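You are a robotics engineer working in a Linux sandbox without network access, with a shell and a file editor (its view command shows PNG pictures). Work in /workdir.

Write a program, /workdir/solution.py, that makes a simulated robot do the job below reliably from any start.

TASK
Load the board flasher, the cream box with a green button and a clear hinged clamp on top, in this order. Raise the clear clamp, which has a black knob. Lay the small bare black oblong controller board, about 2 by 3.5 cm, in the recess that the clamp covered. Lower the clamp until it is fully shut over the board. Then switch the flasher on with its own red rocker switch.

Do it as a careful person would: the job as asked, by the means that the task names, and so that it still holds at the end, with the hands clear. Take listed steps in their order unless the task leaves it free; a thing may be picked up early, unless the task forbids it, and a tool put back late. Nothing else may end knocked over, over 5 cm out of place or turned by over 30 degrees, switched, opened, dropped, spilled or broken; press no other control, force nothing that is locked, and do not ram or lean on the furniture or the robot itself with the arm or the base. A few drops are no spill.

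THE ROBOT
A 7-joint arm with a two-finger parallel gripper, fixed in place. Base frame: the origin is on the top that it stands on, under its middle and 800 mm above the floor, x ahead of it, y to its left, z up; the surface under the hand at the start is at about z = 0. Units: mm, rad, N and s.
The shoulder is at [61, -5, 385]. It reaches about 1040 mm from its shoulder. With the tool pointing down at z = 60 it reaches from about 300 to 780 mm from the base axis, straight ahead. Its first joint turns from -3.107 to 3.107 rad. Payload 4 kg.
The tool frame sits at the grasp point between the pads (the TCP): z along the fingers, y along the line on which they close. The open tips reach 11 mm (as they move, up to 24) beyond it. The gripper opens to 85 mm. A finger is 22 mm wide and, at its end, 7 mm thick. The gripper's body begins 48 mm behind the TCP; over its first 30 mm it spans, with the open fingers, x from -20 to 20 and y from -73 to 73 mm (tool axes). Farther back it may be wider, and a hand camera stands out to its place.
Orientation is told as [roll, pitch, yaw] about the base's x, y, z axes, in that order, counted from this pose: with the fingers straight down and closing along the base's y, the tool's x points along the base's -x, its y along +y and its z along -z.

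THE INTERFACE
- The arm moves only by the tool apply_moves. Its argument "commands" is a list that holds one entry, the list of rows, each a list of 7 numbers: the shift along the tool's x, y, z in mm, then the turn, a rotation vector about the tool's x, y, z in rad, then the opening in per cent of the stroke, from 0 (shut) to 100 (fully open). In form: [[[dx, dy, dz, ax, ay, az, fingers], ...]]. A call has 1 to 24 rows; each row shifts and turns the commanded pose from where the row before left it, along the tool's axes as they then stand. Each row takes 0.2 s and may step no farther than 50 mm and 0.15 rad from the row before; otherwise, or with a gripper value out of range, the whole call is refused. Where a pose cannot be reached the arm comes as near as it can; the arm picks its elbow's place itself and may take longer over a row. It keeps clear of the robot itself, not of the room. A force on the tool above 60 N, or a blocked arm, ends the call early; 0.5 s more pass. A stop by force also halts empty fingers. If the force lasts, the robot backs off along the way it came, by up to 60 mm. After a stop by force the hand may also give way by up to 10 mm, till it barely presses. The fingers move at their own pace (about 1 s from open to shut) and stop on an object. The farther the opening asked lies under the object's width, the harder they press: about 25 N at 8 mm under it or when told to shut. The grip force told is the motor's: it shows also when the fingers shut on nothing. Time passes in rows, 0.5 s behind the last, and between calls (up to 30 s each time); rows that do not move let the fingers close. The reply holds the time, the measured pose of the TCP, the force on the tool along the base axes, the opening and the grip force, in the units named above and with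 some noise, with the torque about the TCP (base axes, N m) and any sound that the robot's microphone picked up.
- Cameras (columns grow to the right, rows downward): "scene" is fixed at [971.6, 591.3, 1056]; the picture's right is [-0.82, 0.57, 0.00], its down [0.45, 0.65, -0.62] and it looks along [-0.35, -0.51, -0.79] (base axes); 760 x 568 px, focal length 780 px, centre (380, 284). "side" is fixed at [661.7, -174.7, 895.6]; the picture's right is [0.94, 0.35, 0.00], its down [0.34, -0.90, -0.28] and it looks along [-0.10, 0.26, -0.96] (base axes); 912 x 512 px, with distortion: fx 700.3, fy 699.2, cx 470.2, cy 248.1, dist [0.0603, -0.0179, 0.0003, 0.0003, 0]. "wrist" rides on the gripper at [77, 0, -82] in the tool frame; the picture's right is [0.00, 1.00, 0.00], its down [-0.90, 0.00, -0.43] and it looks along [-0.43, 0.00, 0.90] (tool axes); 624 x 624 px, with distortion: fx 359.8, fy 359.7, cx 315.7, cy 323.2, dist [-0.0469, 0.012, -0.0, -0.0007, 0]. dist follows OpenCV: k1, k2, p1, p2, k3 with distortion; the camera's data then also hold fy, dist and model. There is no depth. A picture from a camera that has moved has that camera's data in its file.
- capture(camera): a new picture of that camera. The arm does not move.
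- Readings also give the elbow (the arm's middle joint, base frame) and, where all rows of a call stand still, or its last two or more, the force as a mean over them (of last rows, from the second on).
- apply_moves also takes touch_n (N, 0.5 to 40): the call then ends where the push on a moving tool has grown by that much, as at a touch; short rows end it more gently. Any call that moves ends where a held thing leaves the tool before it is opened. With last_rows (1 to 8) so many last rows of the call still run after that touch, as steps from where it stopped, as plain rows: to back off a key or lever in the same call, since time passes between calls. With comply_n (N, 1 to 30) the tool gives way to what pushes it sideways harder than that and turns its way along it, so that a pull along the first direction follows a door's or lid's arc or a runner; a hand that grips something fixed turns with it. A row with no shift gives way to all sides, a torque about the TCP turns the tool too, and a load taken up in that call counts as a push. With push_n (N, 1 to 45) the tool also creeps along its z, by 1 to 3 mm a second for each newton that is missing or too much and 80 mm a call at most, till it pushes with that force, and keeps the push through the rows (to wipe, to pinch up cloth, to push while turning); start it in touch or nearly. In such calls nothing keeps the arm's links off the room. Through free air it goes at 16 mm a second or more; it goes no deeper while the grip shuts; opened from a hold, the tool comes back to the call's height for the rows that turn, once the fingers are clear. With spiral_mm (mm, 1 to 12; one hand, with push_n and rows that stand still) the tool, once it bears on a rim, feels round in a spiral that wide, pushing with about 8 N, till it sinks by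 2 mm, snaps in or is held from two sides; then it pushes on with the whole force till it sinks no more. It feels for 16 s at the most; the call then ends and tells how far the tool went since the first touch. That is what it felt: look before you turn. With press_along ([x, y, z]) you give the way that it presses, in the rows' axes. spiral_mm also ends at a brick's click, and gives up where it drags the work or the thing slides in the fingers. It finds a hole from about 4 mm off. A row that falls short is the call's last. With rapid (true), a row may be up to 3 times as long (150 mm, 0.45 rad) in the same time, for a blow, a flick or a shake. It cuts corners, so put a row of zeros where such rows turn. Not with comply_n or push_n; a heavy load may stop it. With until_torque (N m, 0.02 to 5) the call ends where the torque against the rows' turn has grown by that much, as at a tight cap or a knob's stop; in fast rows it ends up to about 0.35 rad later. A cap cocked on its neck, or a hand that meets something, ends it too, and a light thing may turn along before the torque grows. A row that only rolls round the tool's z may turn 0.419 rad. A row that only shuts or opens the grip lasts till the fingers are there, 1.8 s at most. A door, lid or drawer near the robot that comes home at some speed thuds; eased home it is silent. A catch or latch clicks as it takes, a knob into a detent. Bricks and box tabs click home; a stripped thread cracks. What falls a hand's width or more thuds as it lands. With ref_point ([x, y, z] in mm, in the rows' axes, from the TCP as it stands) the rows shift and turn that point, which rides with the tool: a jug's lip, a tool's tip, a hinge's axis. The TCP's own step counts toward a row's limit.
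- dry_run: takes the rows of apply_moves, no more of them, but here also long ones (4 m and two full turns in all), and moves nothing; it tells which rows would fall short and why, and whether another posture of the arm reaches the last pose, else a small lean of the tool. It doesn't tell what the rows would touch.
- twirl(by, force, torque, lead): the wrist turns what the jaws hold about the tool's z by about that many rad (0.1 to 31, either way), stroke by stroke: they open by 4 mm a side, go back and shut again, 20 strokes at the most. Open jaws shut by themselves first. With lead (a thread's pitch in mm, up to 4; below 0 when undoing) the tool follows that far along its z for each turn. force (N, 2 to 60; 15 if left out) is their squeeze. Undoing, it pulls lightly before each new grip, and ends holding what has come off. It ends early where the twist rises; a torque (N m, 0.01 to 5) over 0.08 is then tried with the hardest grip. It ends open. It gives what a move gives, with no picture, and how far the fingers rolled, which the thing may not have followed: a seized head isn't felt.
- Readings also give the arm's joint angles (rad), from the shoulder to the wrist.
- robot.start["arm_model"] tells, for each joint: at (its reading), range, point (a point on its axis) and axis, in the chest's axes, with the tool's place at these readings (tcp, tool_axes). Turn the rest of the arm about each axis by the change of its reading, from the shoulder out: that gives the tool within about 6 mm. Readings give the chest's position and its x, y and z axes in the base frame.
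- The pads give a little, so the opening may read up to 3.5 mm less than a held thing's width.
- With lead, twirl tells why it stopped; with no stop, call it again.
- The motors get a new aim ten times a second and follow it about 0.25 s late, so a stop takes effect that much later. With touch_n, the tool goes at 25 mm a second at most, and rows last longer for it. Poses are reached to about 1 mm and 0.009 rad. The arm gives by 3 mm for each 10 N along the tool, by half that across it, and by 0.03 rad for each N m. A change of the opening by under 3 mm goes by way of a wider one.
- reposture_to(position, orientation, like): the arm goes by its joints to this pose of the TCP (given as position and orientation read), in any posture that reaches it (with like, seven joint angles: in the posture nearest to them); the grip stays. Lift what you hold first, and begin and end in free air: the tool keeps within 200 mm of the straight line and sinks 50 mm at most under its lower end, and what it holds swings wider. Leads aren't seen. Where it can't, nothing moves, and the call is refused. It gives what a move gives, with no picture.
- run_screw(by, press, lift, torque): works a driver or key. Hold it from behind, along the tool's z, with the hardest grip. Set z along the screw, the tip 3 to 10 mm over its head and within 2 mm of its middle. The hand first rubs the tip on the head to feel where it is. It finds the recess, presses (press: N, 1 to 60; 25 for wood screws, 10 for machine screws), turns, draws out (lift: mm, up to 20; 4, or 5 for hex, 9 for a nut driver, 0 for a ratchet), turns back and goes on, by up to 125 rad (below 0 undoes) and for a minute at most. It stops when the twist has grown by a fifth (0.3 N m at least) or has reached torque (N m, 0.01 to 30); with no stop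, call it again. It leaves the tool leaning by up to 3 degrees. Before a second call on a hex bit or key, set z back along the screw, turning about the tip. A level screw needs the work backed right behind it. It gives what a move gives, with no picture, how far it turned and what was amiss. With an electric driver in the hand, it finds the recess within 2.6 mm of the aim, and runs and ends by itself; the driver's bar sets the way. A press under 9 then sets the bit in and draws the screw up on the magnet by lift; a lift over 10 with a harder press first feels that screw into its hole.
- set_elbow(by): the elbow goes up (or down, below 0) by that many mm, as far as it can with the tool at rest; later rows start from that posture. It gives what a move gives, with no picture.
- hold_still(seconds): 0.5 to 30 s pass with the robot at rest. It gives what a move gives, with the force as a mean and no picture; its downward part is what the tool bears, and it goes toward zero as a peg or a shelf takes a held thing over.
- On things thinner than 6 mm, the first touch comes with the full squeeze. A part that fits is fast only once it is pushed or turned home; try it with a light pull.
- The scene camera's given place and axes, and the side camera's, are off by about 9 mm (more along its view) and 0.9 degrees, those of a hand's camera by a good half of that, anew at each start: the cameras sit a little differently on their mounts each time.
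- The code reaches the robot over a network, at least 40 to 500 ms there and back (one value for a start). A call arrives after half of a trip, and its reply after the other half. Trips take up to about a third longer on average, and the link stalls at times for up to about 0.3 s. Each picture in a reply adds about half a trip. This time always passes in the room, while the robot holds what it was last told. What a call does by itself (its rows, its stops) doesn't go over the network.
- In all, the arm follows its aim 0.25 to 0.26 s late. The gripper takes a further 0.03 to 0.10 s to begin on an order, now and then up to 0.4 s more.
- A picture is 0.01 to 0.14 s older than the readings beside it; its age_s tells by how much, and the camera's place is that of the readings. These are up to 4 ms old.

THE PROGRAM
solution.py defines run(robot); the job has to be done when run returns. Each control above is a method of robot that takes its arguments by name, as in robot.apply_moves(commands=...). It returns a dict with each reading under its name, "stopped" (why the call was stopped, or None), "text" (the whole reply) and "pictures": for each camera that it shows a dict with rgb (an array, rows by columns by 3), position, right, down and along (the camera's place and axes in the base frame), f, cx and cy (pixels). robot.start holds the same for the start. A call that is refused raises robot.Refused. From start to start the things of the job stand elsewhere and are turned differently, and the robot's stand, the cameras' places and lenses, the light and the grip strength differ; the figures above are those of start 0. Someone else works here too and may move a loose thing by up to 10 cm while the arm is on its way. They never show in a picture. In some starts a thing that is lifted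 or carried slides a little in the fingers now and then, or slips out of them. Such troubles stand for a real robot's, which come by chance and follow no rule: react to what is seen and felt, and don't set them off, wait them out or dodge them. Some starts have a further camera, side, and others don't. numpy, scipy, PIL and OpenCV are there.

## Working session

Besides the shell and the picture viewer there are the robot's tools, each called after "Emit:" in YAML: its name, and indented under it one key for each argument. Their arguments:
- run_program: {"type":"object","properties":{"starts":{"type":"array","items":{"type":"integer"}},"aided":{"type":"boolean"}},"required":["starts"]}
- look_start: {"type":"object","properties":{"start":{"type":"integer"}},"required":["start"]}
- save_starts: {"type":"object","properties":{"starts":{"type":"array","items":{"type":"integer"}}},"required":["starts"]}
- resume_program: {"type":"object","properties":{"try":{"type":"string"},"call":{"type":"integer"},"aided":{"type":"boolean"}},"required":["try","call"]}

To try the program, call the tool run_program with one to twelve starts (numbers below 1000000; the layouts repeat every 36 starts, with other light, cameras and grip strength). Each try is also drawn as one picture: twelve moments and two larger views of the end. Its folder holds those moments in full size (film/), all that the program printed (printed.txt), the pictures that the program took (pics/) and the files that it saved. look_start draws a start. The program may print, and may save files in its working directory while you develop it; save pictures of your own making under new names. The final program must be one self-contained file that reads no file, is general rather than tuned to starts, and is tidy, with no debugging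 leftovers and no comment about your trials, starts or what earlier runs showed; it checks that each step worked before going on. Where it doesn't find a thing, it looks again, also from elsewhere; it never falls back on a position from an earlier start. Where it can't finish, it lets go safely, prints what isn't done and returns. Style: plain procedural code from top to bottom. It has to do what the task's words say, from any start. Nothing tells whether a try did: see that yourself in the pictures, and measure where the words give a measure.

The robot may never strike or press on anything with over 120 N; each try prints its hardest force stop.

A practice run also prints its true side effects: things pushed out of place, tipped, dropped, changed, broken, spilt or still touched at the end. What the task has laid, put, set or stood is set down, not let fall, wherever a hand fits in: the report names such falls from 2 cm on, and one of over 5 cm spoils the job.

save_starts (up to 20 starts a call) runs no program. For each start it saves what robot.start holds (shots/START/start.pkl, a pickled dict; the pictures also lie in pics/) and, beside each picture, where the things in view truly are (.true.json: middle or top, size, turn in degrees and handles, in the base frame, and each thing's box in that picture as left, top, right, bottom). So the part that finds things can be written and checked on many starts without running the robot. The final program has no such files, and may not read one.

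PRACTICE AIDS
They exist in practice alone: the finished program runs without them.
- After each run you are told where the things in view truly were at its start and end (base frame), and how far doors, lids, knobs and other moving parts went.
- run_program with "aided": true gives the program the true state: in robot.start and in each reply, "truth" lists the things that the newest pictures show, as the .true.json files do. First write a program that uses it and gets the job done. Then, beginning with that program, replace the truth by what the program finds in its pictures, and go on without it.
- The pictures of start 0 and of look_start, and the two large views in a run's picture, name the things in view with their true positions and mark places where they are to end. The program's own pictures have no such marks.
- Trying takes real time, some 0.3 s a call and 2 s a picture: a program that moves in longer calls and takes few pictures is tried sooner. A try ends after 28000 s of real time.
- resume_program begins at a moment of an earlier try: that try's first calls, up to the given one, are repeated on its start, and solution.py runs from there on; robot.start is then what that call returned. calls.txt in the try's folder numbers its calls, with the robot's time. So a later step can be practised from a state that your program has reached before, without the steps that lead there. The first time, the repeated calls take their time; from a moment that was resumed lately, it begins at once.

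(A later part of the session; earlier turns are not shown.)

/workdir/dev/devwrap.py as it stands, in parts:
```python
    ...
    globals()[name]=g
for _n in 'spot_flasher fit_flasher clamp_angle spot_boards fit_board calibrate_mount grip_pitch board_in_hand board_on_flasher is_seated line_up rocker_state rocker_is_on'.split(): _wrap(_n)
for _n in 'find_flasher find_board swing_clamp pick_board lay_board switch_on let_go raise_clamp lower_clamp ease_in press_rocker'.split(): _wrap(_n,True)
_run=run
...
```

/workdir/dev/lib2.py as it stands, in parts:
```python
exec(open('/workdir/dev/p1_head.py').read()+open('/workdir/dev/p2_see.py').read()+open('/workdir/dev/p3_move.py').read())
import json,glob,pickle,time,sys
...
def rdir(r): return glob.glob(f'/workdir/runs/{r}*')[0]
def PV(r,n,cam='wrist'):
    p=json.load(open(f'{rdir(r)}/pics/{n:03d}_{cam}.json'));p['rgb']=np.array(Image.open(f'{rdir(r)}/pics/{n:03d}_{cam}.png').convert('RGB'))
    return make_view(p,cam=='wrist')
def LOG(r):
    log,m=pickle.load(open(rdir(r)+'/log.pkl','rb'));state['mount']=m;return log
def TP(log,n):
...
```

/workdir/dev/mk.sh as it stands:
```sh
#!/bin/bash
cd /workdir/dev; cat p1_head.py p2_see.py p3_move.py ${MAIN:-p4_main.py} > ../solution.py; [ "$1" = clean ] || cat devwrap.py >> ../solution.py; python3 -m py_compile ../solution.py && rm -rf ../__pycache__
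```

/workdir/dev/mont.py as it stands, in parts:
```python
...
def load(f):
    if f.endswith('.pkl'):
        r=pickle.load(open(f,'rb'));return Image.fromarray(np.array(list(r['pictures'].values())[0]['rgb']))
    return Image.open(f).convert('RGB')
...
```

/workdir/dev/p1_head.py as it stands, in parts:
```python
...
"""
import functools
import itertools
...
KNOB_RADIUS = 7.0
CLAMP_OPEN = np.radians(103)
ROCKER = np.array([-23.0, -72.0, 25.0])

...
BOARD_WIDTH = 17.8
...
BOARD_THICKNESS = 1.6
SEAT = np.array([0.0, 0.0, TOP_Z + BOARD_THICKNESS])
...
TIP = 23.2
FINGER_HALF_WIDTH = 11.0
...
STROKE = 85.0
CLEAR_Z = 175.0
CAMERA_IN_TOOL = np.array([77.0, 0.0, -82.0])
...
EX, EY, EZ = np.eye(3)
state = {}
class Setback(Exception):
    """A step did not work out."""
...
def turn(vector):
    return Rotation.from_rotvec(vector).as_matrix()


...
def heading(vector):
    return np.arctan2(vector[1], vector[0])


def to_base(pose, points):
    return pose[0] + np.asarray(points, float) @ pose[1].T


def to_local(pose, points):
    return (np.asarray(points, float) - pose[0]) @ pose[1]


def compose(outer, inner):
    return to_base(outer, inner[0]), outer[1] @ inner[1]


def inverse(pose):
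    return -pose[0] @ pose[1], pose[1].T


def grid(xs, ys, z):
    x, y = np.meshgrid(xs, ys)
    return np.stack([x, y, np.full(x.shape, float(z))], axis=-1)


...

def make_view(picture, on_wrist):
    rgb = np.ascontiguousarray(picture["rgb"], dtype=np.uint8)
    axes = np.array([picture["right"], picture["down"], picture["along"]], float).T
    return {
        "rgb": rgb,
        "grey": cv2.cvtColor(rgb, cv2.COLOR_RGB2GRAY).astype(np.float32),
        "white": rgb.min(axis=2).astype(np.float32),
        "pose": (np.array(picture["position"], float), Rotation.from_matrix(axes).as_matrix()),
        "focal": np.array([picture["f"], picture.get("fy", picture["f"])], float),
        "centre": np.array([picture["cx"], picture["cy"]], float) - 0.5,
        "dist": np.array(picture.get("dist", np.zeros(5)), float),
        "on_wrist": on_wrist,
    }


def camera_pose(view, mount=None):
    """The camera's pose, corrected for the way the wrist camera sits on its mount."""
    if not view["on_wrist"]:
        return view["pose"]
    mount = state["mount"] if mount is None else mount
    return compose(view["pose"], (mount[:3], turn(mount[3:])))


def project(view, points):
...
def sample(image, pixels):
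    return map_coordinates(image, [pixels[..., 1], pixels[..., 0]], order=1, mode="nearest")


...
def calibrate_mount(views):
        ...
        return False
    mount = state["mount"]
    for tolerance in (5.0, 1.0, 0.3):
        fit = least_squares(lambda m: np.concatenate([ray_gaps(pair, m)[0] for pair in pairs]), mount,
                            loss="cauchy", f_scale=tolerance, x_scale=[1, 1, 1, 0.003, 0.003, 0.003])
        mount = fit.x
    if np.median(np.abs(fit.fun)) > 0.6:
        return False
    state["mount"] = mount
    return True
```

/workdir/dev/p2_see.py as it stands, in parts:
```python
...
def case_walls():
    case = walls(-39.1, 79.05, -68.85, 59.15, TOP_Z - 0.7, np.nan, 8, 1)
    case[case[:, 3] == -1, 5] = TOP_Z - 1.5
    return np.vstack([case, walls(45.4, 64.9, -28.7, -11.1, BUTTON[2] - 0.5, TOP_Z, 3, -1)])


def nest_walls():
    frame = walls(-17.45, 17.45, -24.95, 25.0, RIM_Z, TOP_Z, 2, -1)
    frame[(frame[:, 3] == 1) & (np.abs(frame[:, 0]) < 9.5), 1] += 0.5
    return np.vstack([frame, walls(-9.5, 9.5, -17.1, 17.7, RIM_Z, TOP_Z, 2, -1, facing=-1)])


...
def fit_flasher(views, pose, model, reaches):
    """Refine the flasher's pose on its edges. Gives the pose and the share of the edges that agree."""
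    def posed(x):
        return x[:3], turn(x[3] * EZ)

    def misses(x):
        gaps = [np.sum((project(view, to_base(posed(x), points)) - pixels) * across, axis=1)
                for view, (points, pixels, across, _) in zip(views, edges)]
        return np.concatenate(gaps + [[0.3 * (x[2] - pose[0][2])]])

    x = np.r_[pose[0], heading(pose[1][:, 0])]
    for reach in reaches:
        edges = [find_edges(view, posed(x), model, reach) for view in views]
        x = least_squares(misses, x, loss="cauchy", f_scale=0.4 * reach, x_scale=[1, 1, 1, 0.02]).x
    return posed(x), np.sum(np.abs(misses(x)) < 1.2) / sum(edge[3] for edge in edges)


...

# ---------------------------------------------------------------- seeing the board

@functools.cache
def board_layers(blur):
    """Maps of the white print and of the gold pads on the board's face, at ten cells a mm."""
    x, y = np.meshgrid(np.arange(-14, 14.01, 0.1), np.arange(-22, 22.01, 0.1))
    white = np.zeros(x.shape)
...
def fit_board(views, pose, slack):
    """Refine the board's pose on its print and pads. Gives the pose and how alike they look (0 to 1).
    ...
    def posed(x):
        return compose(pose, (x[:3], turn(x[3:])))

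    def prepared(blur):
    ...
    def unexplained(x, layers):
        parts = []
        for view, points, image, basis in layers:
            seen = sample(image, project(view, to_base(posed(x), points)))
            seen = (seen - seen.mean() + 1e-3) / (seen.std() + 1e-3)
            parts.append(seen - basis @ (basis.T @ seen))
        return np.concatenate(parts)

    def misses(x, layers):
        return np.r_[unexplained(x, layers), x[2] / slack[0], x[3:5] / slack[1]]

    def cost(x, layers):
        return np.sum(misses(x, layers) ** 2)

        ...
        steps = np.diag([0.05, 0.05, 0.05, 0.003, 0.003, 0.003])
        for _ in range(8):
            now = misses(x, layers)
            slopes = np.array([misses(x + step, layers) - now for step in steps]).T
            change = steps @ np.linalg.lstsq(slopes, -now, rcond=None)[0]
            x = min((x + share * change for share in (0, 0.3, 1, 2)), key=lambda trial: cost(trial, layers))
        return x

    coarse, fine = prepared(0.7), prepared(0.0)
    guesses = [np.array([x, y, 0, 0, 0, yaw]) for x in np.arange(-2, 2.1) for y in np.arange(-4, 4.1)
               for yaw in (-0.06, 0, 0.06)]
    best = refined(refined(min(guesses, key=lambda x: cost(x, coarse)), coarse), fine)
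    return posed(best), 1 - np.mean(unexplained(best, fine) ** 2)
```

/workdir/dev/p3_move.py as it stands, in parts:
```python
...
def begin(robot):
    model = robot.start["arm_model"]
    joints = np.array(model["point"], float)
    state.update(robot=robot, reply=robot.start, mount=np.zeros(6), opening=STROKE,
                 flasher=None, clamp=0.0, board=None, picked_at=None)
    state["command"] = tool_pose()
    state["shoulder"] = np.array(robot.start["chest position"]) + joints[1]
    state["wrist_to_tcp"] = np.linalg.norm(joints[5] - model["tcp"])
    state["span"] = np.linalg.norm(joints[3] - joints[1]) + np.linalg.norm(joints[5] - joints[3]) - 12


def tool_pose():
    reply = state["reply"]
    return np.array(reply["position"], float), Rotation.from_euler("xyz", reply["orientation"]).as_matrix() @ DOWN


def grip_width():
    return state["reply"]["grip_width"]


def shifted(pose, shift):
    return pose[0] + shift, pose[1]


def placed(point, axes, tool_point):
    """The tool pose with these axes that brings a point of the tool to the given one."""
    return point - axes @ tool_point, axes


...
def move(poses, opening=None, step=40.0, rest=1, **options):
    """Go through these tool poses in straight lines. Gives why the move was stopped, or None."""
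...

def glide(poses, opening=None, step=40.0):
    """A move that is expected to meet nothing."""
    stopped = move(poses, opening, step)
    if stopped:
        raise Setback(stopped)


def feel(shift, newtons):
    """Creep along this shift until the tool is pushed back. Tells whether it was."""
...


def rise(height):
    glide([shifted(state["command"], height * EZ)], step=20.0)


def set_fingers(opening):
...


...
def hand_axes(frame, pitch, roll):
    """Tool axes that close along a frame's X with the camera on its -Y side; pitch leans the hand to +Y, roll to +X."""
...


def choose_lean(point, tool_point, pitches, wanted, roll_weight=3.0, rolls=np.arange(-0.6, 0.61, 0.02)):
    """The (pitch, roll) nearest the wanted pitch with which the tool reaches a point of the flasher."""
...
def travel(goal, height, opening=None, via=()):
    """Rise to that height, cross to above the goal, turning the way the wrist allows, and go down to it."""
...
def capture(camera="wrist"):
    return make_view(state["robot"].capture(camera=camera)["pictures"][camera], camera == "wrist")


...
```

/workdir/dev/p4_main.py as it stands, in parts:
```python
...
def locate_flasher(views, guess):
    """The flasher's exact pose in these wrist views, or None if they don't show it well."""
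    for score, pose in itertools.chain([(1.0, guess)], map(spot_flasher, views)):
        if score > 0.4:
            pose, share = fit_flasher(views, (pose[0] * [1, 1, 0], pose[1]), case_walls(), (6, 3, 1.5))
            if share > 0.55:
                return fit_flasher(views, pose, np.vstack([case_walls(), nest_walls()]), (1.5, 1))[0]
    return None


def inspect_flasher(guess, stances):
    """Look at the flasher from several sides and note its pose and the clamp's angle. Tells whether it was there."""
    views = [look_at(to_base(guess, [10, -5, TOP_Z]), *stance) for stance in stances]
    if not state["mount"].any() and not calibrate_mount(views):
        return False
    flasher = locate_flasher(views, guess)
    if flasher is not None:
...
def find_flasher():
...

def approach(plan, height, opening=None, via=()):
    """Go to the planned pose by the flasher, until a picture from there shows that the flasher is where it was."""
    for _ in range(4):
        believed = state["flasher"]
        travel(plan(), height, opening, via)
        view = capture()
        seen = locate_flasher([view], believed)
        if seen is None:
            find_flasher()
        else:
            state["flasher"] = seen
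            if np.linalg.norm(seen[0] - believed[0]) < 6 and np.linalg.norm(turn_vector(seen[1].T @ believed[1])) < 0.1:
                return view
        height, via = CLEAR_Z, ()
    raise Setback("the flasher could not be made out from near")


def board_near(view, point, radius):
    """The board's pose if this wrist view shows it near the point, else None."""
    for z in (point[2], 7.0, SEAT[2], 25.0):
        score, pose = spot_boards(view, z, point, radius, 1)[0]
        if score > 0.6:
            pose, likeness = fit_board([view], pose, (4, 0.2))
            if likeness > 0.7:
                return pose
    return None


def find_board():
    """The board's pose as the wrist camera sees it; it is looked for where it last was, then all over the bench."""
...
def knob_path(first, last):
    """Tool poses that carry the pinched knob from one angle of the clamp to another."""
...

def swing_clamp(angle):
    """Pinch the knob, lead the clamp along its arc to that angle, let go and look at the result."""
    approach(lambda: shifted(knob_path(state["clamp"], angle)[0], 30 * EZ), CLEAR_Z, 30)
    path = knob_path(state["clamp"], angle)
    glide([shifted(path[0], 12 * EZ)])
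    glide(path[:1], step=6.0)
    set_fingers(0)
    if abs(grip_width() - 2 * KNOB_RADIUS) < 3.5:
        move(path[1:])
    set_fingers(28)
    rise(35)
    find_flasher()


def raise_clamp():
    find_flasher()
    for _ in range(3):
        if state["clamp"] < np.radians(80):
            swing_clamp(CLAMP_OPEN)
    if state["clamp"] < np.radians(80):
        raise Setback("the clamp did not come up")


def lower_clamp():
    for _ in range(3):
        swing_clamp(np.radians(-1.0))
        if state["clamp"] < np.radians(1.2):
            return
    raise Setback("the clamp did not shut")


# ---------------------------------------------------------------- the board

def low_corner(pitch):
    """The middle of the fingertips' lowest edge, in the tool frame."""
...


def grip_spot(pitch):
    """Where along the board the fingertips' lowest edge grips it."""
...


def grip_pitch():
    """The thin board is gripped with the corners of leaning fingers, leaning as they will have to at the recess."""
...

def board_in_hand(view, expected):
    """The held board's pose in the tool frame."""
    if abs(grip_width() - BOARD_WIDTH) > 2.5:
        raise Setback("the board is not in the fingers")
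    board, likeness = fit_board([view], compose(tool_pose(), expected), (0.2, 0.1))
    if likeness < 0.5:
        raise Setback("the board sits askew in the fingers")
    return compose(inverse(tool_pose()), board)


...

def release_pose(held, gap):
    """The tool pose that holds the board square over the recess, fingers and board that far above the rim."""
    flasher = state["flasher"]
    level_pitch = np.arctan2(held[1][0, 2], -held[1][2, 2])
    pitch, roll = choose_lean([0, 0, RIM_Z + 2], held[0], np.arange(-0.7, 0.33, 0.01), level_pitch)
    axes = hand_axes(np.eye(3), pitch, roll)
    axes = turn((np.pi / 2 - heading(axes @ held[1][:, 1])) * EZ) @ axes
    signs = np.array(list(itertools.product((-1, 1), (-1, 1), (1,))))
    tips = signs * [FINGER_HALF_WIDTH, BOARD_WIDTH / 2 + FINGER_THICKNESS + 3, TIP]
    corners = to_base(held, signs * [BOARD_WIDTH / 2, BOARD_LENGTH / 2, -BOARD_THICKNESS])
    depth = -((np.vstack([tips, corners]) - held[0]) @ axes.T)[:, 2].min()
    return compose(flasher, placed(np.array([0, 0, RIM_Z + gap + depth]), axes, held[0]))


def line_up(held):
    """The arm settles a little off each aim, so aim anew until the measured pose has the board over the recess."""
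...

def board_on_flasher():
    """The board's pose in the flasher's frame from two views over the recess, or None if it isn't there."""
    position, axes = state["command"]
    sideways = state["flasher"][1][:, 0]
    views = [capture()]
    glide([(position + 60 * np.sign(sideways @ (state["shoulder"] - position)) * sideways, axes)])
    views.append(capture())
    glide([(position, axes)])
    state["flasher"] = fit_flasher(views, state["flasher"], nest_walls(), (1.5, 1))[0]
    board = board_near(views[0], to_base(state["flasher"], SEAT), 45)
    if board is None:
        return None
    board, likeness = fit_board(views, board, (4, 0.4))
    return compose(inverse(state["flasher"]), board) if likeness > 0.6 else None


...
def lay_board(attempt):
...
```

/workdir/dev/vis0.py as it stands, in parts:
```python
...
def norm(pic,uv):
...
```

View /workdir/dev/z.png

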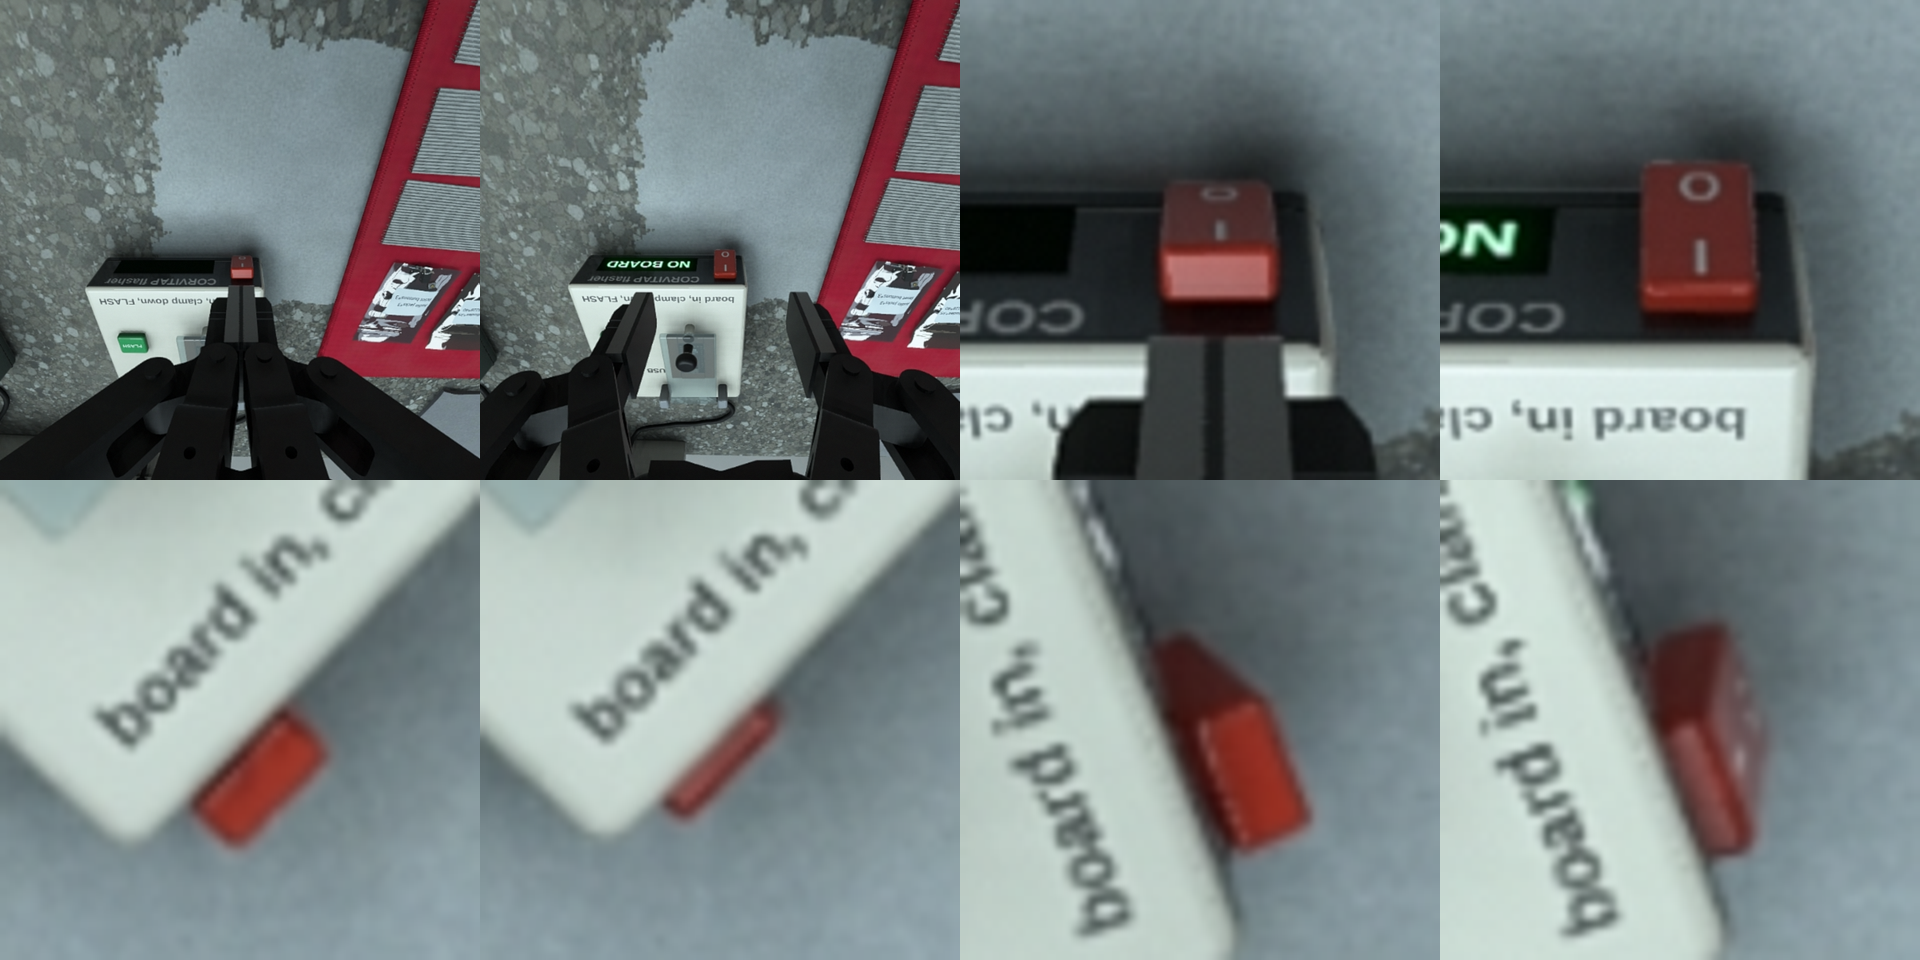

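```bash
cd /workdir/dev; python3 - <<'E'
import re
s=open('p1_head.py').read()
s=s.replace("CLAMP_OPEN = np.radians(103)","CLAMP_OPEN = np.radians(105)").replace("ROCKER = np.array([-23.0, -72.0, 25.0])","ROCKER_TOP = np.array([-23.5, -77.0, 31.0])\nDISPLAY = np.array([28.0, -70.0, 22.0])")
s=s.replace('''    return compose(view["pose"], (mount[:3], turn(mount[3:])))''','''    position, axes = compose(view["pose"], (mount[:3], turn(mount[3:])))
    return position + state["camera_shift"], axes''')
s=s.replace('''    state["mount"] = mount
''','''    state["mount"] = mount
    state["camera_shift"] = np.mean([to_base(view["tool"], CAMERA_IN_TOOL) - view["pose"][0] for view in views], axis=0)
''')
s=s.replace('''def make_view(picture, on_wrist):''','''def make_view(picture, tool):
    """A picture with its camera's data; the tool's pose is given for the wrist camera and None for a fixed one."""''').replace('''        "on_wrist": on_wrist,''','''        "tool": tool,''').replace('''    if not view["on_wrist"]:''','''    if view["tool"] is None:''')
s=s.replace('''cv2.COLOR_RGB2GRAY).astype(np.float32)''','''cv2.COLOR_RGB2GRAY).astype(float)''').replace('rgb.min(axis=2).astype(np.float32)','rgb.min(axis=2).astype(float)')
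open('p1_head.py','w').write(s)

s=open('p2_see.py').read()
i=s.index('    def cost(x, layers):');j=s.index('    return posed(best)')
s=s[:i]+'''    coarse, fine = prepared(0.7), prepared(0.0)
    guesses = [np.array([x, y, 0, 0, 0, yaw]) for x in np.arange(-2, 2.1) for y in np.arange(-4, 4.1)
               for yaw in (-0.06, 0, 0.06)]
    best = min(guesses, key=lambda x: np.sum(unexplained(x, coarse) ** 2))
    for layers in (coarse, fine):
        best += least_squares(lambda x: misses(best + x, layers), np.zeros(6), max_nfev=20,
                              x_scale=[1, 1, 1, 0.05, 0.05, 0.05]).x
'''+s[j:]
s=s.replace('''    """Refine the flasher's pose on its edges. Gives the pose and the share of the edges that agree."""
''','''    """Refine the flasher's pose on its edges. Gives the pose and the share of the edges that agree."""
    height_weight = 0.3 if len(views) > 1 else 100.0

''').replace('''np.concatenate(gaps + [[0.3 * (x[2] - pose[0][2])]])''','''np.concatenate(gaps + [[height_weight * (x[2] - pose[0][2])]])''')
s=s.replace('''

# ---------------------------------------------------------------- seeing the board''','''

def display_is_lit(view, flasher):
    """The display on the front shows green letters once the flasher is on."""
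    points = DISPLAY + grid(np.arange(-26, 26, 0.4), np.arange(-9, 9, 0.4), 0)[..., [0, 2, 1]]
    pixels = project(view, to_base(flasher, points))
    red, green, blue = (sample(layer.astype(float), pixels) for layer in np.moveaxis(view["rgb"], 2, 0))
    return np.mean((green > 1.15 * red + 12) & (green > 1.05 * blue + 5)) > 0.05


# ---------------------------------------------------------------- seeing the board''')
open('p2_see.py','w').write(s)

s=open('p3_move.py').read()
s=s.replace('''mount=np.zeros(6), opening=STROKE,
                 flasher=None,''','''mount=np.zeros(6), camera_shift=np.zeros(3), opening=STROKE,
                 flasher=None,''')
s=s.replace('''    return make_view(state["robot"].capture(camera=camera)["pictures"][camera], camera == "wrist")''','''    picture = state["robot"].capture(camera=camera)["pictures"][camera]
    return make_view(picture, tool_pose() if camera == "wrist" else None)''')
s=s.replace('''def glide(poses, opening=None, step=40.0):
    """A move that is expected to meet nothing."""
    stopped = move(poses, opening, step)
    if stopped:
        raise Setback(stopped)
''','''def glide(poses, opening=None, step=40.0, **options):
    """A move that is expected to meet nothing."""
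    stopped = move(poses, opening, step, **options)
    if stopped:
        raise Setback(stopped)


def sneak(pose):
    """A slow move among things, which ends at once if it meets one."""
    glide([pose], step=8.0, touch_n=8)
''')
open('p3_move.py','w').write(s)

s=open('lib2.py').read()
s=s.replace("return make_view(p,cam=='wrist')","return make_view(p,(0,0) if cam=='wrist' else None)").replace("state['mount']=m;return log","state['mount']=m;state['camera_shift']=SNAP(r)[max(SNAP(r))]['camera_shift'] if int(r[:3])>9 else np.zeros(3);return log")
s+='''
@functools.cache
def SNAP(r): return pickle.load(open(rdir(r)+'/snap.pkl','rb'))
'''
open('lib2.py','w').write(s)
s=open('devwrap.py').read()
s=s.replace('rocker_state rocker_is_on','display_is_lit').replace("ease_in press_rocker","ease_in seat_board")
open('devwrap.py','w').write(s)

s=open('p4_main.py').read()
s=s.replace('''    for score, pose in itertools.chain([(1.0, guess)], map(spot_flasher, views)):
        if score > 0.4:
            pose, share = fit_flasher(views, (pose[0] * [1, 1, 0], pose[1]), case_walls(), (6, 3, 1.5))
            if share > 0.55:
                return fit_flasher(views, pose, np.vstack([case_walls(), nest_walls()]), (1.5, 1))[0]
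    return None
''','''    for score, pose in itertools.chain([(1.0, guess)], map(spot_flasher, views)):
        if score > 0.4:
            pose, share = fit_flasher(views, (np.r_[pose[0][:2], guess[0][2]], pose[1]), case_walls(), (6, 3, 1.5))
            if share > 0.55:
                return pose
    return None


def locate_recess(views):
    """Sharpen the flasher's pose on the frame round the recess."""
    pose, share = fit_flasher(views, state["flasher"], nest_walls(), (1.5, 1))
    if share > 0.3:
        state["flasher"] = pose
''')
i=s.index('def approach');j=s.index('def board_near')
s=s[:i]+'''def approach(plan, height, opening=None, via=()):
    """Go to the planned pose by the flasher, until a picture from there shows the flasher where it was."""
    for _ in range(3):
        believed = state["flasher"]
        travel(plan(), height, opening, via)
        view = capture()
        seen = locate_flasher([view], believed)
        if seen is not None:
            shift, spin = compose(inverse(believed), seen)
            if np.linalg.norm(shift) < 2.5 and abs(heading(spin[:, 0])) < 0.04:
                return view
            state["flasher"] = seen
        find_flasher()
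        height, via = CLEAR_Z, ()
    raise Setback("the flasher could not be made out from near")


'''+s[j:]
i=s.index('def swing_clamp');j=s.index('# ---------------------------------------------------------------- the board')
s=s[:i]+'''def swing_clamp(angle):
    """Pinch the knob, lead the clamp along its arc to that angle, let go and look at the result."""
    approach(lambda: shifted(knob_path(state["clamp"], angle)[0], 30 * EZ), CLEAR_Z, 30)
    path = knob_path(state["clamp"], angle)
    sneak(path[0])
    set_fingers(0)
    if abs(grip_width() - 2 * KNOB_RADIUS) < 3.5:
        stopped = move(path[1:])
        if angle == 0 and not stopped:
            feel(-4 * EZ, 4)
    set_fingers(28)
    rise(35)
    find_flasher()


def raise_clamp(attempt):
    find_flasher()
    if state["clamp"] < np.radians(85):
        swing_clamp(CLAMP_OPEN)
    if state["clamp"] < np.radians(85 - 4 * attempt):
        raise Setback("the clamp is not up")


def lower_clamp(attempt):
    if attempt:
        find_flasher()
    swing_clamp(0)
    if state["clamp"] > np.radians(0.7):
        raise Setback("the clamp is not shut")


'''+s[j:]
i=s.index('def board_in_hand')
s=s[:i]+'''def board_in_hand(view, gripped):
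    """The held board's pose in the tool frame, starting from how it was gripped."""
    if abs(grip_width() - BOARD_WIDTH) > 2.5:
        raise Setback("the board is not in the fingers")
    board, likeness = fit_board([view], compose(view["tool"], gripped), (0.05, 0.1))
    if likeness < 0.5:
        raise Setback("the board sits askew in the fingers")
    return compose(inverse(view["tool"]), board)


def pick_board(attempt):
    """Take the board by its long edges and lift it. Gives its pose in the tool frame."""
    pitch = grip_pitch()
    spot = np.array([0, (grip_spot(pitch), -9.0, 11.0)[attempt % 3], -BOARD_THICKNESS])

    def grasp():
        axes = hand_axes(turn(heading(board[1][:, 0]) * EZ), pitch, 0)
        return placed(to_base(board, spot), axes, low_corner(pitch))

    board = find_board()
    travel(shifted(grasp(), 35 * EZ), CLEAR_Z, 26)
    believed, board = board, board_near(capture(), board[0], 50)
    if board is None or np.linalg.norm(board[0] - believed[0]) > 12:
        raise Setback("the board is no longer where it was")
    sneak(shifted(grasp(), 6 * EZ))
    if not feel(-12 * EZ, 4):
        raise Setback("the fingers found nothing under the board")
    state["picked_at"] = tool_pose()
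    set_fingers(0)
    lying = compose(inverse(tool_pose()), board)
    lowest = to_local(lying, low_corner(pitch))[2] + BOARD_THICKNESS - 0.3
    gripped = (lying[0] + lowest * lying[1][:, 2]) * [1, 0, 1], lying[1]
    rise(25)
    return board_in_hand(capture(), gripped)


'''+s[s.index('def release_pose'):s.index('def board_on_flasher')]+'''def lay_board(held):
    """Carry the board low, round the raised clamp, and let go of it just over the recess."""
    side, behind, _ = to_local(state["flasher"], tool_pose()[0])
    via = [to_base(state["flasher"], [np.sign(side) * 110, -10, 0])] if behind > 0 else []
    view = approach(lambda: release_pose(held, 30), 100.0, via=via)
    locate_recess([view])
    held = board_in_hand(view, held)
    sneak(release_pose(held, 6))
    view = capture()
    locate_recess([view])
    line_up(board_in_hand(view, held))
    set_fingers(25)
    state["picked_at"], state["board"] = None, to_base(state["flasher"], SEAT)
    rise(40)


def board_on_flasher():
    """The board's pose in the flasher's frame, from two views over the recess."""
    position, axes = state["command"]
    sideways = state["flasher"][1][:, 0]
    views = [capture()]
    glide([(position + 60 * np.sign(sideways @ (state["shoulder"] - position)) * sideways, axes)])
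    views.append(capture())
    glide([(position, axes)])
    locate_recess(views)
    board = board_near(views[0], to_base(state["flasher"], SEAT), 45)
    if board is None:
        raise Setback("the board is not at the recess")
    return compose(inverse(state["flasher"]), fit_board(views, board, (4, 0.4))[0])


def is_seated(board):
    tilt = np.linalg.norm(board[1][:2, 2])
    return np.linalg.norm(board[0][:2]) < 1.6 and board[0][2] < SEAT[2] + 1.1 and tilt < 0.05 and board[1][1, 1] > 0.99


def ease_in(board):
    """Slide a board that rests on the rim into the recess, under the shut fingertips."""
    flasher = state["flasher"]
    downhill = board[1][:, 2] * [1, 1, 0]
    slide = 2.0 * downhill / max(np.linalg.norm(downhill), 0.06) - 2.0 * board[0] * [1, 1, 0]
    slide = np.clip(slide, [-4, -9, 0], [4, 9, 0])
    spot = to_base(board, [0, -3, 0]) - 0.5 * slide
    pitch = grip_pitch()
    roll = choose_lean(spot, low_corner(pitch), [pitch], pitch)[1]
    tip = low_corner(pitch) + np.clip(50 * roll, -4, 4) * EY
    above = placed(to_base(flasher, spot + 6 * EZ), hand_axes(flasher[1], pitch, roll), tip)
    glide([shifted(above, 25 * EZ)], 0)
    sneak(above)
    if feel(-10 * EZ, 3):
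        move([], rest=3, push_n=4)
        state["command"] = tool_pose()
        square = turn(-1.5 * heading(board[1][:, 0]) * EZ) @ state["command"][1]
        move([placed(to_base(state["command"], tip) + flasher[1] @ slide, square, tip)], step=0.7, push_n=4)
        state["command"] = tool_pose()
    glide([shifted(state["command"], 10 * EZ), shifted(above, 35 * EZ)], step=20.0)
    set_fingers(25)


def seat_board(attempt):
    lay_board(pick_board(attempt))
    for _ in range(8):
        board = board_on_flasher()
        if is_seated(board):
            return
        if np.linalg.norm(board[0][:2]) > 8 or board[1][1, 1] < 0.95:
            break
        ease_in(board)
    raise Setback("the board does not lie flat in the recess")


# ---------------------------------------------------------------- the rocker

def switch_on(attempt):
    """Press the rocker's upper half in with the edge of the shut fingertips, until the display lights."""
    edge = np.array([-FINGER_HALF_WIDTH, 0, TIP])
    spot = ROCKER_TOP - 7 * EY

    def ready():
        pitch, roll = choose_lean(spot, edge, np.arange(-0.6, 0.23, 0.02), -0.1, 1.0)
        return placed(to_base(state["flasher"], spot), hand_axes(state["flasher"][1], pitch, roll), edge)

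    if attempt:
        find_flasher()
    view = approach(lambda: shifted(ready(), 60 * EZ), CLEAR_Z, STROKE)
    if not display_is_lit(view, state["flasher"]):
        set_fingers(0)
        glide([shifted(ready(), 25 * EZ)], step=20.0)
        sneak(ready())
        feel((12.5 + attempt) * state["flasher"][1][:, 1], 8)
        glide([ready(), shifted(ready(), 60 * EZ)], step=20.0)
        if not display_is_lit(capture(), state["flasher"]):
            raise Setback("the display is dark")


# ---------------------------------------------------------------- the job

def let_go():
    """Put the board back if it is held, open the fingers and lift the hand clear."""
    if state["picked_at"]:
        if grip_width() > 5:
            with contextlib.suppress(Setback):
                travel(shifted(state["picked_at"], 8 * EZ), CLEAR_Z)
                feel(-12 * EZ, 4)
        state["picked_at"], state["board"] = None, np.r_[tool_pose()[0][:2], 7.0]
    set_fingers(max(28, grip_width()))
    move([shifted(state["command"], max(0.0, CLEAR_Z - state["command"][0][2]) * EZ)], step=20.0)


def persist(step):
    """Try a step until it has worked, starting anew with an empty hand after each setback."""
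    for attempt in range(6):
        try:
            step(attempt)
            return True
        except (Setback, state["robot"].Refused) as setback:
            print("Setback:", setback)
            let_go()
    return False


def run(robot):
    begin(robot)
    steps = [("raising the clamp", raise_clamp), ("laying the board in the recess", seat_board),
             ("shutting the clamp", lower_clamp), ("switching the flasher on", switch_on)]
    for index, (_, step) in enumerate(steps):
        if not persist(step):
            print("Not done:", ", ".join(name for name, _ in steps[index:]))
            return
    let_go()
    print("The board is clamped in the flasher and the flasher is on.")
'''
open('p4_main.py','w').write(s)
s=open('p1_head.py').read()
s=s.replace('import functools','import contextlib\nimport functools')
open('p1_head.py','w').write(s)
E
./mk.sh
```

```text
(no output)
```

Emit:
run_program:
  starts: [25,30,3,5]
  aided: true

```text
start 25: the program ran to its end; ended at 148 s after 79 calls; force stops 0; side effects: none; picture: runs/010_start25/film.png
truly, at the start (base frame, mm): flasher clamp middle [895.0, -28.0, 57.0], turned to -0.0 degrees (shut 0.0, open 105.0); controller board middle [538.0, -70.0, 7.0], turned -45.0 degrees; flasher nest top [895.0, -28.0, 45.0], turned 38.0 degrees; flasher switch middle [920.0, -101.0, 25.0], turned to -12.0 degrees (shut -12.0, open 12.0); sensor chip middle [533.0, 105.0, 12.0], turned -50.0 degrees; sensor lens middle [550.0, 118.0, 12.0], turned -51.0 degrees; sensor box lid middle [593.0, 130.0, 18.0], turned to 160.1 degrees (shut 0.0, open 182.0); round sensor board middle [560.0, 88.0, 11.0], turned -51.0 degrees; wrapped holder board middle [522.0, 176.0, 7.0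], turned -45.0 degrees; sensor box middle [552.0, 96.0, 9.0], turned -51.0 degrees; desk mat middle [513.0, 159.0, 3.0], turned -45.0 degrees; controller box lid middle [512.0, 65.0, 8.0], turned to 180.3 degrees (shut 0.0, open 182.0); bag of rubber pads middle [461.0, 129.0, 7.0], turned -45.0 degrees; flattened mat sleeve middle [448.0, 119.0, 0.0], turned -45.0 degrees; cable middle [573.0, 56.0, 5.0], turned to -0.0 degrees (shut -55.0, open 55.0); cable middle [595.0, 75.0, 5.0], turned to -0.0 degrees (shut -55.0, open 55.0)
truly, at the end (base frame, mm): flasher clamp middle [893.0, -27.0, 57.0], turned to -0.0 degrees (shut 0.0, open 105.0); controller board middle [893.0, -28.0, 48.0], turned 36.0 degrees; flasher nest top [893.0, -28.0, 45.0], turned 36.0 degrees; flasher switch middle [916.0, -102.0, 25.0], turned to 12.0 degrees (shut -12.0, open 12.0); label printer lid middle [1053.0, -163.0, 82.0], turned to -0.0 degrees (shut 0.0, open 105.0); flash button middle [949.0, -12.0, 47.0], slid to -0.0 (shut 0.0, open 3.0); label printer switch middle [954.0, -208.0, 31.0], turned to -12.0 degrees (shut -12.0, open 12.0); print button middle [1020.0, -239.0, 80.0], slid to -0.0 (shut 0.0, open 3.0); board flasher middle [912.0, -21.0, 31.0], turned 36.0 degrees; label printer middle [1023.0, -193.0, 39.0], turned -45.0 degrees; trackball middle [856.0, -233.0, 21.0], turned -45.0 degrees; ball rest ring middle [856.0, -233.0, 4.0], turned -45.0 degrees; number keycap middle [935.0, -312.0, 22.0], turned -45.0 degrees; number keycap middle [955.0, -332.0, 22.0], turned -45.0 degrees; case screw middle [837.0, -317.0, 7.0], turned 101.0 degrees; keycap sampler middle [955.0, -332.0, 9.0], turned -45.0 degrees
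truly, parts that move: flasher clamp turns from 0 (shut) to 105 (open) degrees: -0 at the start, -0 to 104.2 on the way, -0 at the end; flasher switch turns from -12 (shut) to 12 (open) degrees: -12 at the start, -12 to 12 on the way, 12 at the end; sensor box lid turns from 0 (shut) to 182 (open) degrees: 160.1 at the start, 160.1 to 160.1 on the way, 160.1 at the end; controller box lid turns from 0 (shut) to 182 (open) degrees: 180.3 at the start, 180.3 to 180.3 on the way, 180.3 at the end; cable turns from -55 (shut) to 55 (open) degrees: -0 at the start, -0 to -0 on the way, -0 at the end; cable turns from -55 (shut) to 55 (open) degrees: -0 at the start, -0 to -0 on the way, -0 at the end; flash button slides from 0 (shut) to 3 (open) mm: -0 at the start, -0 to -0 on the way, -0 at the end; cable turns from -55 (shut) to 55 (open) degrees: 0 at the start, 0 to 0 on the way, 0 at the end
The board is clamped in the flasher and the flasher is on.

start 30: the program ran to its end; ended at 302 s after 129 calls; force stops 0; side effects: none; picture: runs/010_start30/film.png
truly, at the start (base frame, mm): flasher clamp middle [885.0, 50.0, 57.0], turned to -0.0 degrees (shut 0.0, open 105.0); controller board middle [595.0, -87.0, 8.0], turned -42.0 degrees; flasher nest top [884.0, 50.0, 46.0], turned -134.0 degrees; flasher switch middle [849.0, 119.0, 25.0], turned to -12.0 degrees (shut -12.0, open 12.0); test key a middle [597.0, -277.0, 44.0], slid to -0.0 (shut 0.0, open 4.0); test key s middle [617.0, -297.0, 44.0], slid to -0.0 (shut 0.0, open 4.0); cross screwdriver middle [573.0, -219.0, 15.0], turned 43.0 degrees; key tester switch middle [574.0, -292.0, 21.0], turned to -12.0 degrees (shut -12.0, open 12.0); test key d middle [636.0, -317.0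, 44.0], slid to -0.0 (shut 0.0, open 4.0); wrapped base plate middle [451.0, -111.0, 9.0], turned -45.0 degrees; key tester middle [646.0, -288.0, 20.0], turned -45.0 degrees; test key f middle [656.0, -337.0, 44.0], slid to -0.0 (shut 0.0, open 4.0); block battery middle [697.0, -286.0, 31.0], turned -45.0 degrees; cable middle [591.0, -61.0, 6.0], turned to 0.0 degrees (shut -55.0, open 55.0); white ribbon cable middle [574.0, -43.0, 6.0], turned -45.0 degrees; cable middle [484.0, -19.0, 5.0], turned to 0.0 degrees (shut -55.0, open 55.0)
truly, at the end (base frame, mm): flasher clamp middle [916.0, 21.0, 98.0], turned to 86.6 degrees (shut 0.0, open 105.0); controller board middle [610.0, -101.0, 5.0], turned -44.0 degrees; flasher nest top [887.0, 48.0, 46.0], turned -133.0 degrees; flasher switch middle [850.0, 116.0, 25.0], turned to -12.0 degrees (shut -12.0, open 12.0); cable middle [606.0, -72.0, 6.0], turned to 0.0 degrees (shut -55.0, open 55.0); white ribbon cable middle [588.0, -54.0, 6.0], turned -44.0 degrees; cable middle [570.0, -37.0, 6.0], turned to -0.0 degrees (shut -55.0, open 55.0); cable middle [637.0, -17.0, 6.0], turned to 0.0 degrees (shut -55.0, open 55.0); white ribbon cable middle [619.0, 0.0, 6.0], turned -45.0 degrees; cable middle [552.0, -19.0, 6.0], turned to -0.0 degrees (shut -55.0, open 55.0); cable middle [601.0, 17.0, 6.0], turned to -0.0 degrees (shut -55.0, open 55.0); cable middle [677.0, 21.0, 6.0], turned to 0.0 degrees (shut -55.0, open 55.0); cable middle [582.0, 34.0, 6.0], turned to -0.0 degrees (shut -55.0, open 55.0); white ribbon cable middle [659.0, 40.0, 6.0], turned -45.0 degrees; cable middle [528.0, 19.0, 5.0], turned to 0.0 degrees (shut -55.0, open 55.0); cross screwdriver middle [573.0, -219.0, 15.0], turned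 43.0 degrees
truly, parts that move: flasher clamp turns from 0 (shut) to 105 (open) degrees: -0 at the start, -0 to 86.9 on the way, 86.6 at the end; flasher switch turns from -12 (shut) to 12 (open) degrees: -12 at the start, -12 to -12 on the way, -12 at the end; test key a slides from 0 (shut) to 4 (open) mm: -0 at the start, -0 to -0 on the way, -0 at the end; test key s slides from 0 (shut) to 4 (open) mm: -0 at the start, -0 to -0 on the way, -0 at the end; key tester switch turns from -12 (shut) to 12 (open) degrees: -12 at the start, -12 to -12 on the way, -12 at the end; test key d slides from 0 (shut) to 4 (open) mm: -0 at the start, -0 to -0 on the way, -0 at the end; test key f slides from 0 (shut) to 4 (open) mm: -0 at the start, -0 to -0 on the way, -0 at the end; cable turns from -55 (shut) to 55 (open) degrees: 0 at the start, 0 to 0 on the way, 0 at the end
Setback: the clamp is not up
Setback: the board is not in the fingers
Setback: stopped in row 3: the held thing left the tool; the commanded pose is now the measured one
Setback: the board is not in the fingers
Setback: stopped in row 3: the held thing left the tool; the commanded pose is now the measured one
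Setback: the board is not in the fingers
Setback: stopped in row 3: the held thing left the tool; the commanded pose is now the measured one
Not done: laying the board in the recess, shutting the clamp, switching the flasher on

start 3: the program ran to its end; ended at 250 s after 142 calls; force stops 0; side effects: none; picture: runs/010_start3/film.png
truly, at the start (base frame, mm): flasher clamp middle [793.0, -4.0, 57.0], turned to -0.0 degrees (shut 0.0, open 105.0); controller board middle [480.0, 55.0, 9.0], turned -45.0 degrees; flasher nest top [794.0, -4.0, 45.0], turned 76.0 degrees; flasher switch middle [859.0, -46.0, 25.0], turned to -12.0 degrees (shut -12.0, open 12.0); test key a middle [526.0, -206.0, 44.0], slid to -0.0 (shut 0.0, open 4.0); test key s middle [546.0, -226.0, 44.0], slid to -0.0 (shut 0.0, open 4.0); test key d middle [566.0, -246.0, 44.0], slid to -0.0 (shut 0.0, open 4.0); cross screwdriver middle [502.0, -148.0, 15.0], turned 43.0 degrees; key tester switch middle [503.0, -221.0, 21.0], turned to -12.0 degrees (shut -12.0, open 12.0); test key f middle [586.0, -266.0, 44.0], slid to -0.0 (shut 0.0, open 4.0); key tester middle [575.0, -217.0, 20.0], turned -45.0 degrees; block battery middle [626.0, -215.0, 31.0], turned -45.0 degrees; keycap puller middle [651.0, -149.0, 8.0], turned -37.0 degrees; cable middle [521.0, 10.0, 6.0], turned to 0.0 degrees (shut -55.0, open 55.0); wrapped base plate middle [381.0, -41.0, 9.0], turned -45.0 degrees; white ribbon cable middle [503.0, 28.0, 6.0], turned -45.0 degrees
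truly, at the end (base frame, mm): flasher clamp middle [793.0, -5.0, 57.0], turned to -0.0 degrees (shut 0.0, open 105.0); controller board middle [794.0, -5.0, 48.0], turned 76.0 degrees; flasher nest top [794.0, -5.0, 45.0], turned 76.0 degrees; flasher switch middle [859.0, -48.0, 25.0], turned to -12.0 degrees (shut -12.0, open 12.0); flash button middle [827.0, 43.0, 47.0], slid to -0.0 (shut 0.0, open 3.0); board flasher middle [804.0, 13.0, 31.0], turned 76.0 degrees; label printer switch middle [883.0, -138.0, 31.0], turned to -12.0 degrees (shut -12.0, open 12.0); trackball middle [785.0, -162.0, 21.0], turned -45.0 degrees; label printer lid middle [982.0, -92.0, 82.0], turned to -0.0 degrees (shut 0.0, open 105.0); ball rest ring middle [785.0, -162.0, 4.0], turned -45.0 degrees; print button middle [949.0, -168.0, 80.0], slid to -0.0 (shut 0.0, open 3.0); label printer middle [953.0, -122.0, 39.0], turned -45.0 degrees; board flasher cord middle [859.0, 134.0, 17.0]; keycap puller middle [651.0, -149.0, 8.0], turned -37.0 degrees; case screw middle [760.0, -231.0, 7.0], turned 25.0 degrees; number keycap middle [864.0, -241.0, 22.0], turned -45.0 degrees
truly, parts that move: flasher clamp turns from 0 (shut) to 105 (open) degrees: -0 at the start, -0 to 104.8 on the way, -0 at the end; flasher switch turns from -12 (shut) to 12 (open) degrees: -12 at the start, -12 to -12 on the way, -12 at the end; test key a slides from 0 (shut) to 4 (open) mm: -0 at the start, -0 to -0 on the way, -0 at the end; test key s slides from 0 (shut) to 4 (open) mm: -0 at the start, -0 to -0 on the way, -0 at the end; test key d slides from 0 (shut) to 4 (open) mm: -0 at the start, -0 to -0 on the way, -0 at the end; key tester switch turns from -12 (shut) to 12 (open) degrees: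 -12 at the start, -12 to -12 on the way, -12 at the end; test key f slides from 0 (shut) to 4 (open) mm: -0 at the start, -0 to -0 on the way, -0 at the end; cable turns from -55 (shut) to 55 (open) degrees: 0 at the start, 0 to 0 on the way, 0 at the end
Setback: the flasher is out of reach
Setback: the flasher is out of reach
Setback: the flasher is out of reach
Setback: the flasher is out of reach
Setback: the flasher is out of reach
Setback: the flasher is out of reach
Not done: switching the flasher on

start 5: the program ran to its end; ended at 187 s after 75 calls; force stops 0; side effects: none; picture: runs/010_start5/film.png
truly, at the start (base frame, mm): flasher clamp middle [846.0, 85.0, 57.0], turned to -0.0 degrees (shut 0.0, open 105.0); controller board middle [535.0, -63.0, 7.0], turned 23.0 degrees; flasher nest top [846.0, 85.0, 45.0], turned -60.0 degrees; flasher switch middle [770.0, 69.0, 25.0], turned to -12.0 degrees (shut -12.0, open 12.0); test key a middle [561.0, -242.0, 44.0], slid to -0.0 (shut 0.0, open 4.0); test key s middle [581.0, -262.0, 44.0], slid to -0.0 (shut 0.0, open 4.0); test key d middle [601.0, -281.0, 44.0], slid to -0.0 (shut 0.0, open 4.0); key tester switch middle [538.0, -256.0, 21.0], turned to -12.0 degrees (shut -12.0, open 12.0); test key f middle [621.0, -301.0, 44.0], slid to -0.0 (shut 0.0, open 4.0); cross screwdriver middle [537.0, -184.0, 15.0], turned 43.0 degrees; key tester middle [610.0, -252.0, 20.0], turned -45.0 degrees; block battery middle [662.0, -251.0, 31.0], turned -45.0 degrees; wrapped base plate middle [416.0, -76.0, 9.0], turned -45.0 degrees; keycap puller middle [686.0, -185.0, 8.0], turned -37.0 degrees; brown key switch middle [647.0, -389.0, 12.0], turned -39.0 degrees; brown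 key switch middle [663.0, -376.0, 12.0], turned -169.0 degrees
truly, at the end (base frame, mm): flasher clamp middle [890.0, 111.0, 97.0], turned to 86.4 degrees (shut 0.0, open 105.0); controller board middle [904.0, 74.0, 46.0], turned -89.0 degrees; flasher nest top [856.0, 90.0, 45.0], turned -59.0 degrees; flasher switch middle [781.0, 74.0, 25.0], turned to -12.0 degrees (shut -12.0, open 12.0); flash button middle [867.0, 33.0, 47.0], slid to -0.0 (shut 0.0, open 3.0); board flasher middle [862.0, 71.0, 31.0], turned -59.0 degrees; bag of audio jacks middle [682.0, 139.0, 8.0], turned -45.0 degrees; board flasher plug middle [1037.0, 146.0, 88.0], turned -45.0 degrees; cable middle [641.0, 56.0, 6.0], turned to 0.0 degrees (shut -55.0, open 55.0); board flasher cord middle [962.0, 150.0, 9.0]; white ribbon cable middle [624.0, 75.0, 6.0], turned -45.0 degrees; cable middle [607.0, 92.0, 6.0], turned to -0.0 degrees (shut -55.0, open 55.0); bag of diodes middle [635.0, 189.0, 9.0], turned -45.0 degrees; cable middle [601.0, 18.0, 6.0], turned to 0.0 degrees (shut -55.0, open 55.0); cable middle [590.0, 111.0, 6.0], turned to -0.0 degrees (shut -55.0, open 55.0); white ribbon cable middle [583.0, 36.0, 6.0], turned -45.0 degrees
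truly, parts that move: flasher clamp turns from 0 (shut) to 105 (open) degrees: -0 at the start, -0 to 88.3 on the way, 86.4 at the end; flasher switch turns from -12 (shut) to 12 (open) degrees: -12 at the start, -12 to -12 on the way, -12 at the end; test key a slides from 0 (shut) to 4 (open) mm: -0 at the start, -0 to -0 on the way, -0 at the end; test key s slides from 0 (shut) to 4 (open) mm: -0 at the start, -0 to -0 on the way, -0 at the end; test key d slides from 0 (shut) to 4 (open) mm: -0 at the start, -0 to -0 on the way, -0 at the end; key tester switch turns from -12 (shut) to 12 (open) degrees: -12 at the start, -12 to -12 on the way, -12 at the end; test key f slides from 0 (shut) to 4 (open) mm: -0 at the start, -0 to -0 on the way, -0 at the end; cable turns from -55 (shut) to 55 (open) degrees: 0 at the start, 0 to 0 on the way, 0 at the end
Setback: stopped in row 18: the held thing left the tool; the commanded pose is now the measured one
Setback: the board is no longer where it was
Setback: the board is no longer where it was
Setback: the board is no longer where it was
Setback: the board is no longer where it was
Setback: the fingers found nothing under the board
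Not done: laying the board in the recess, shutting the clamp, switching the flasher on
```

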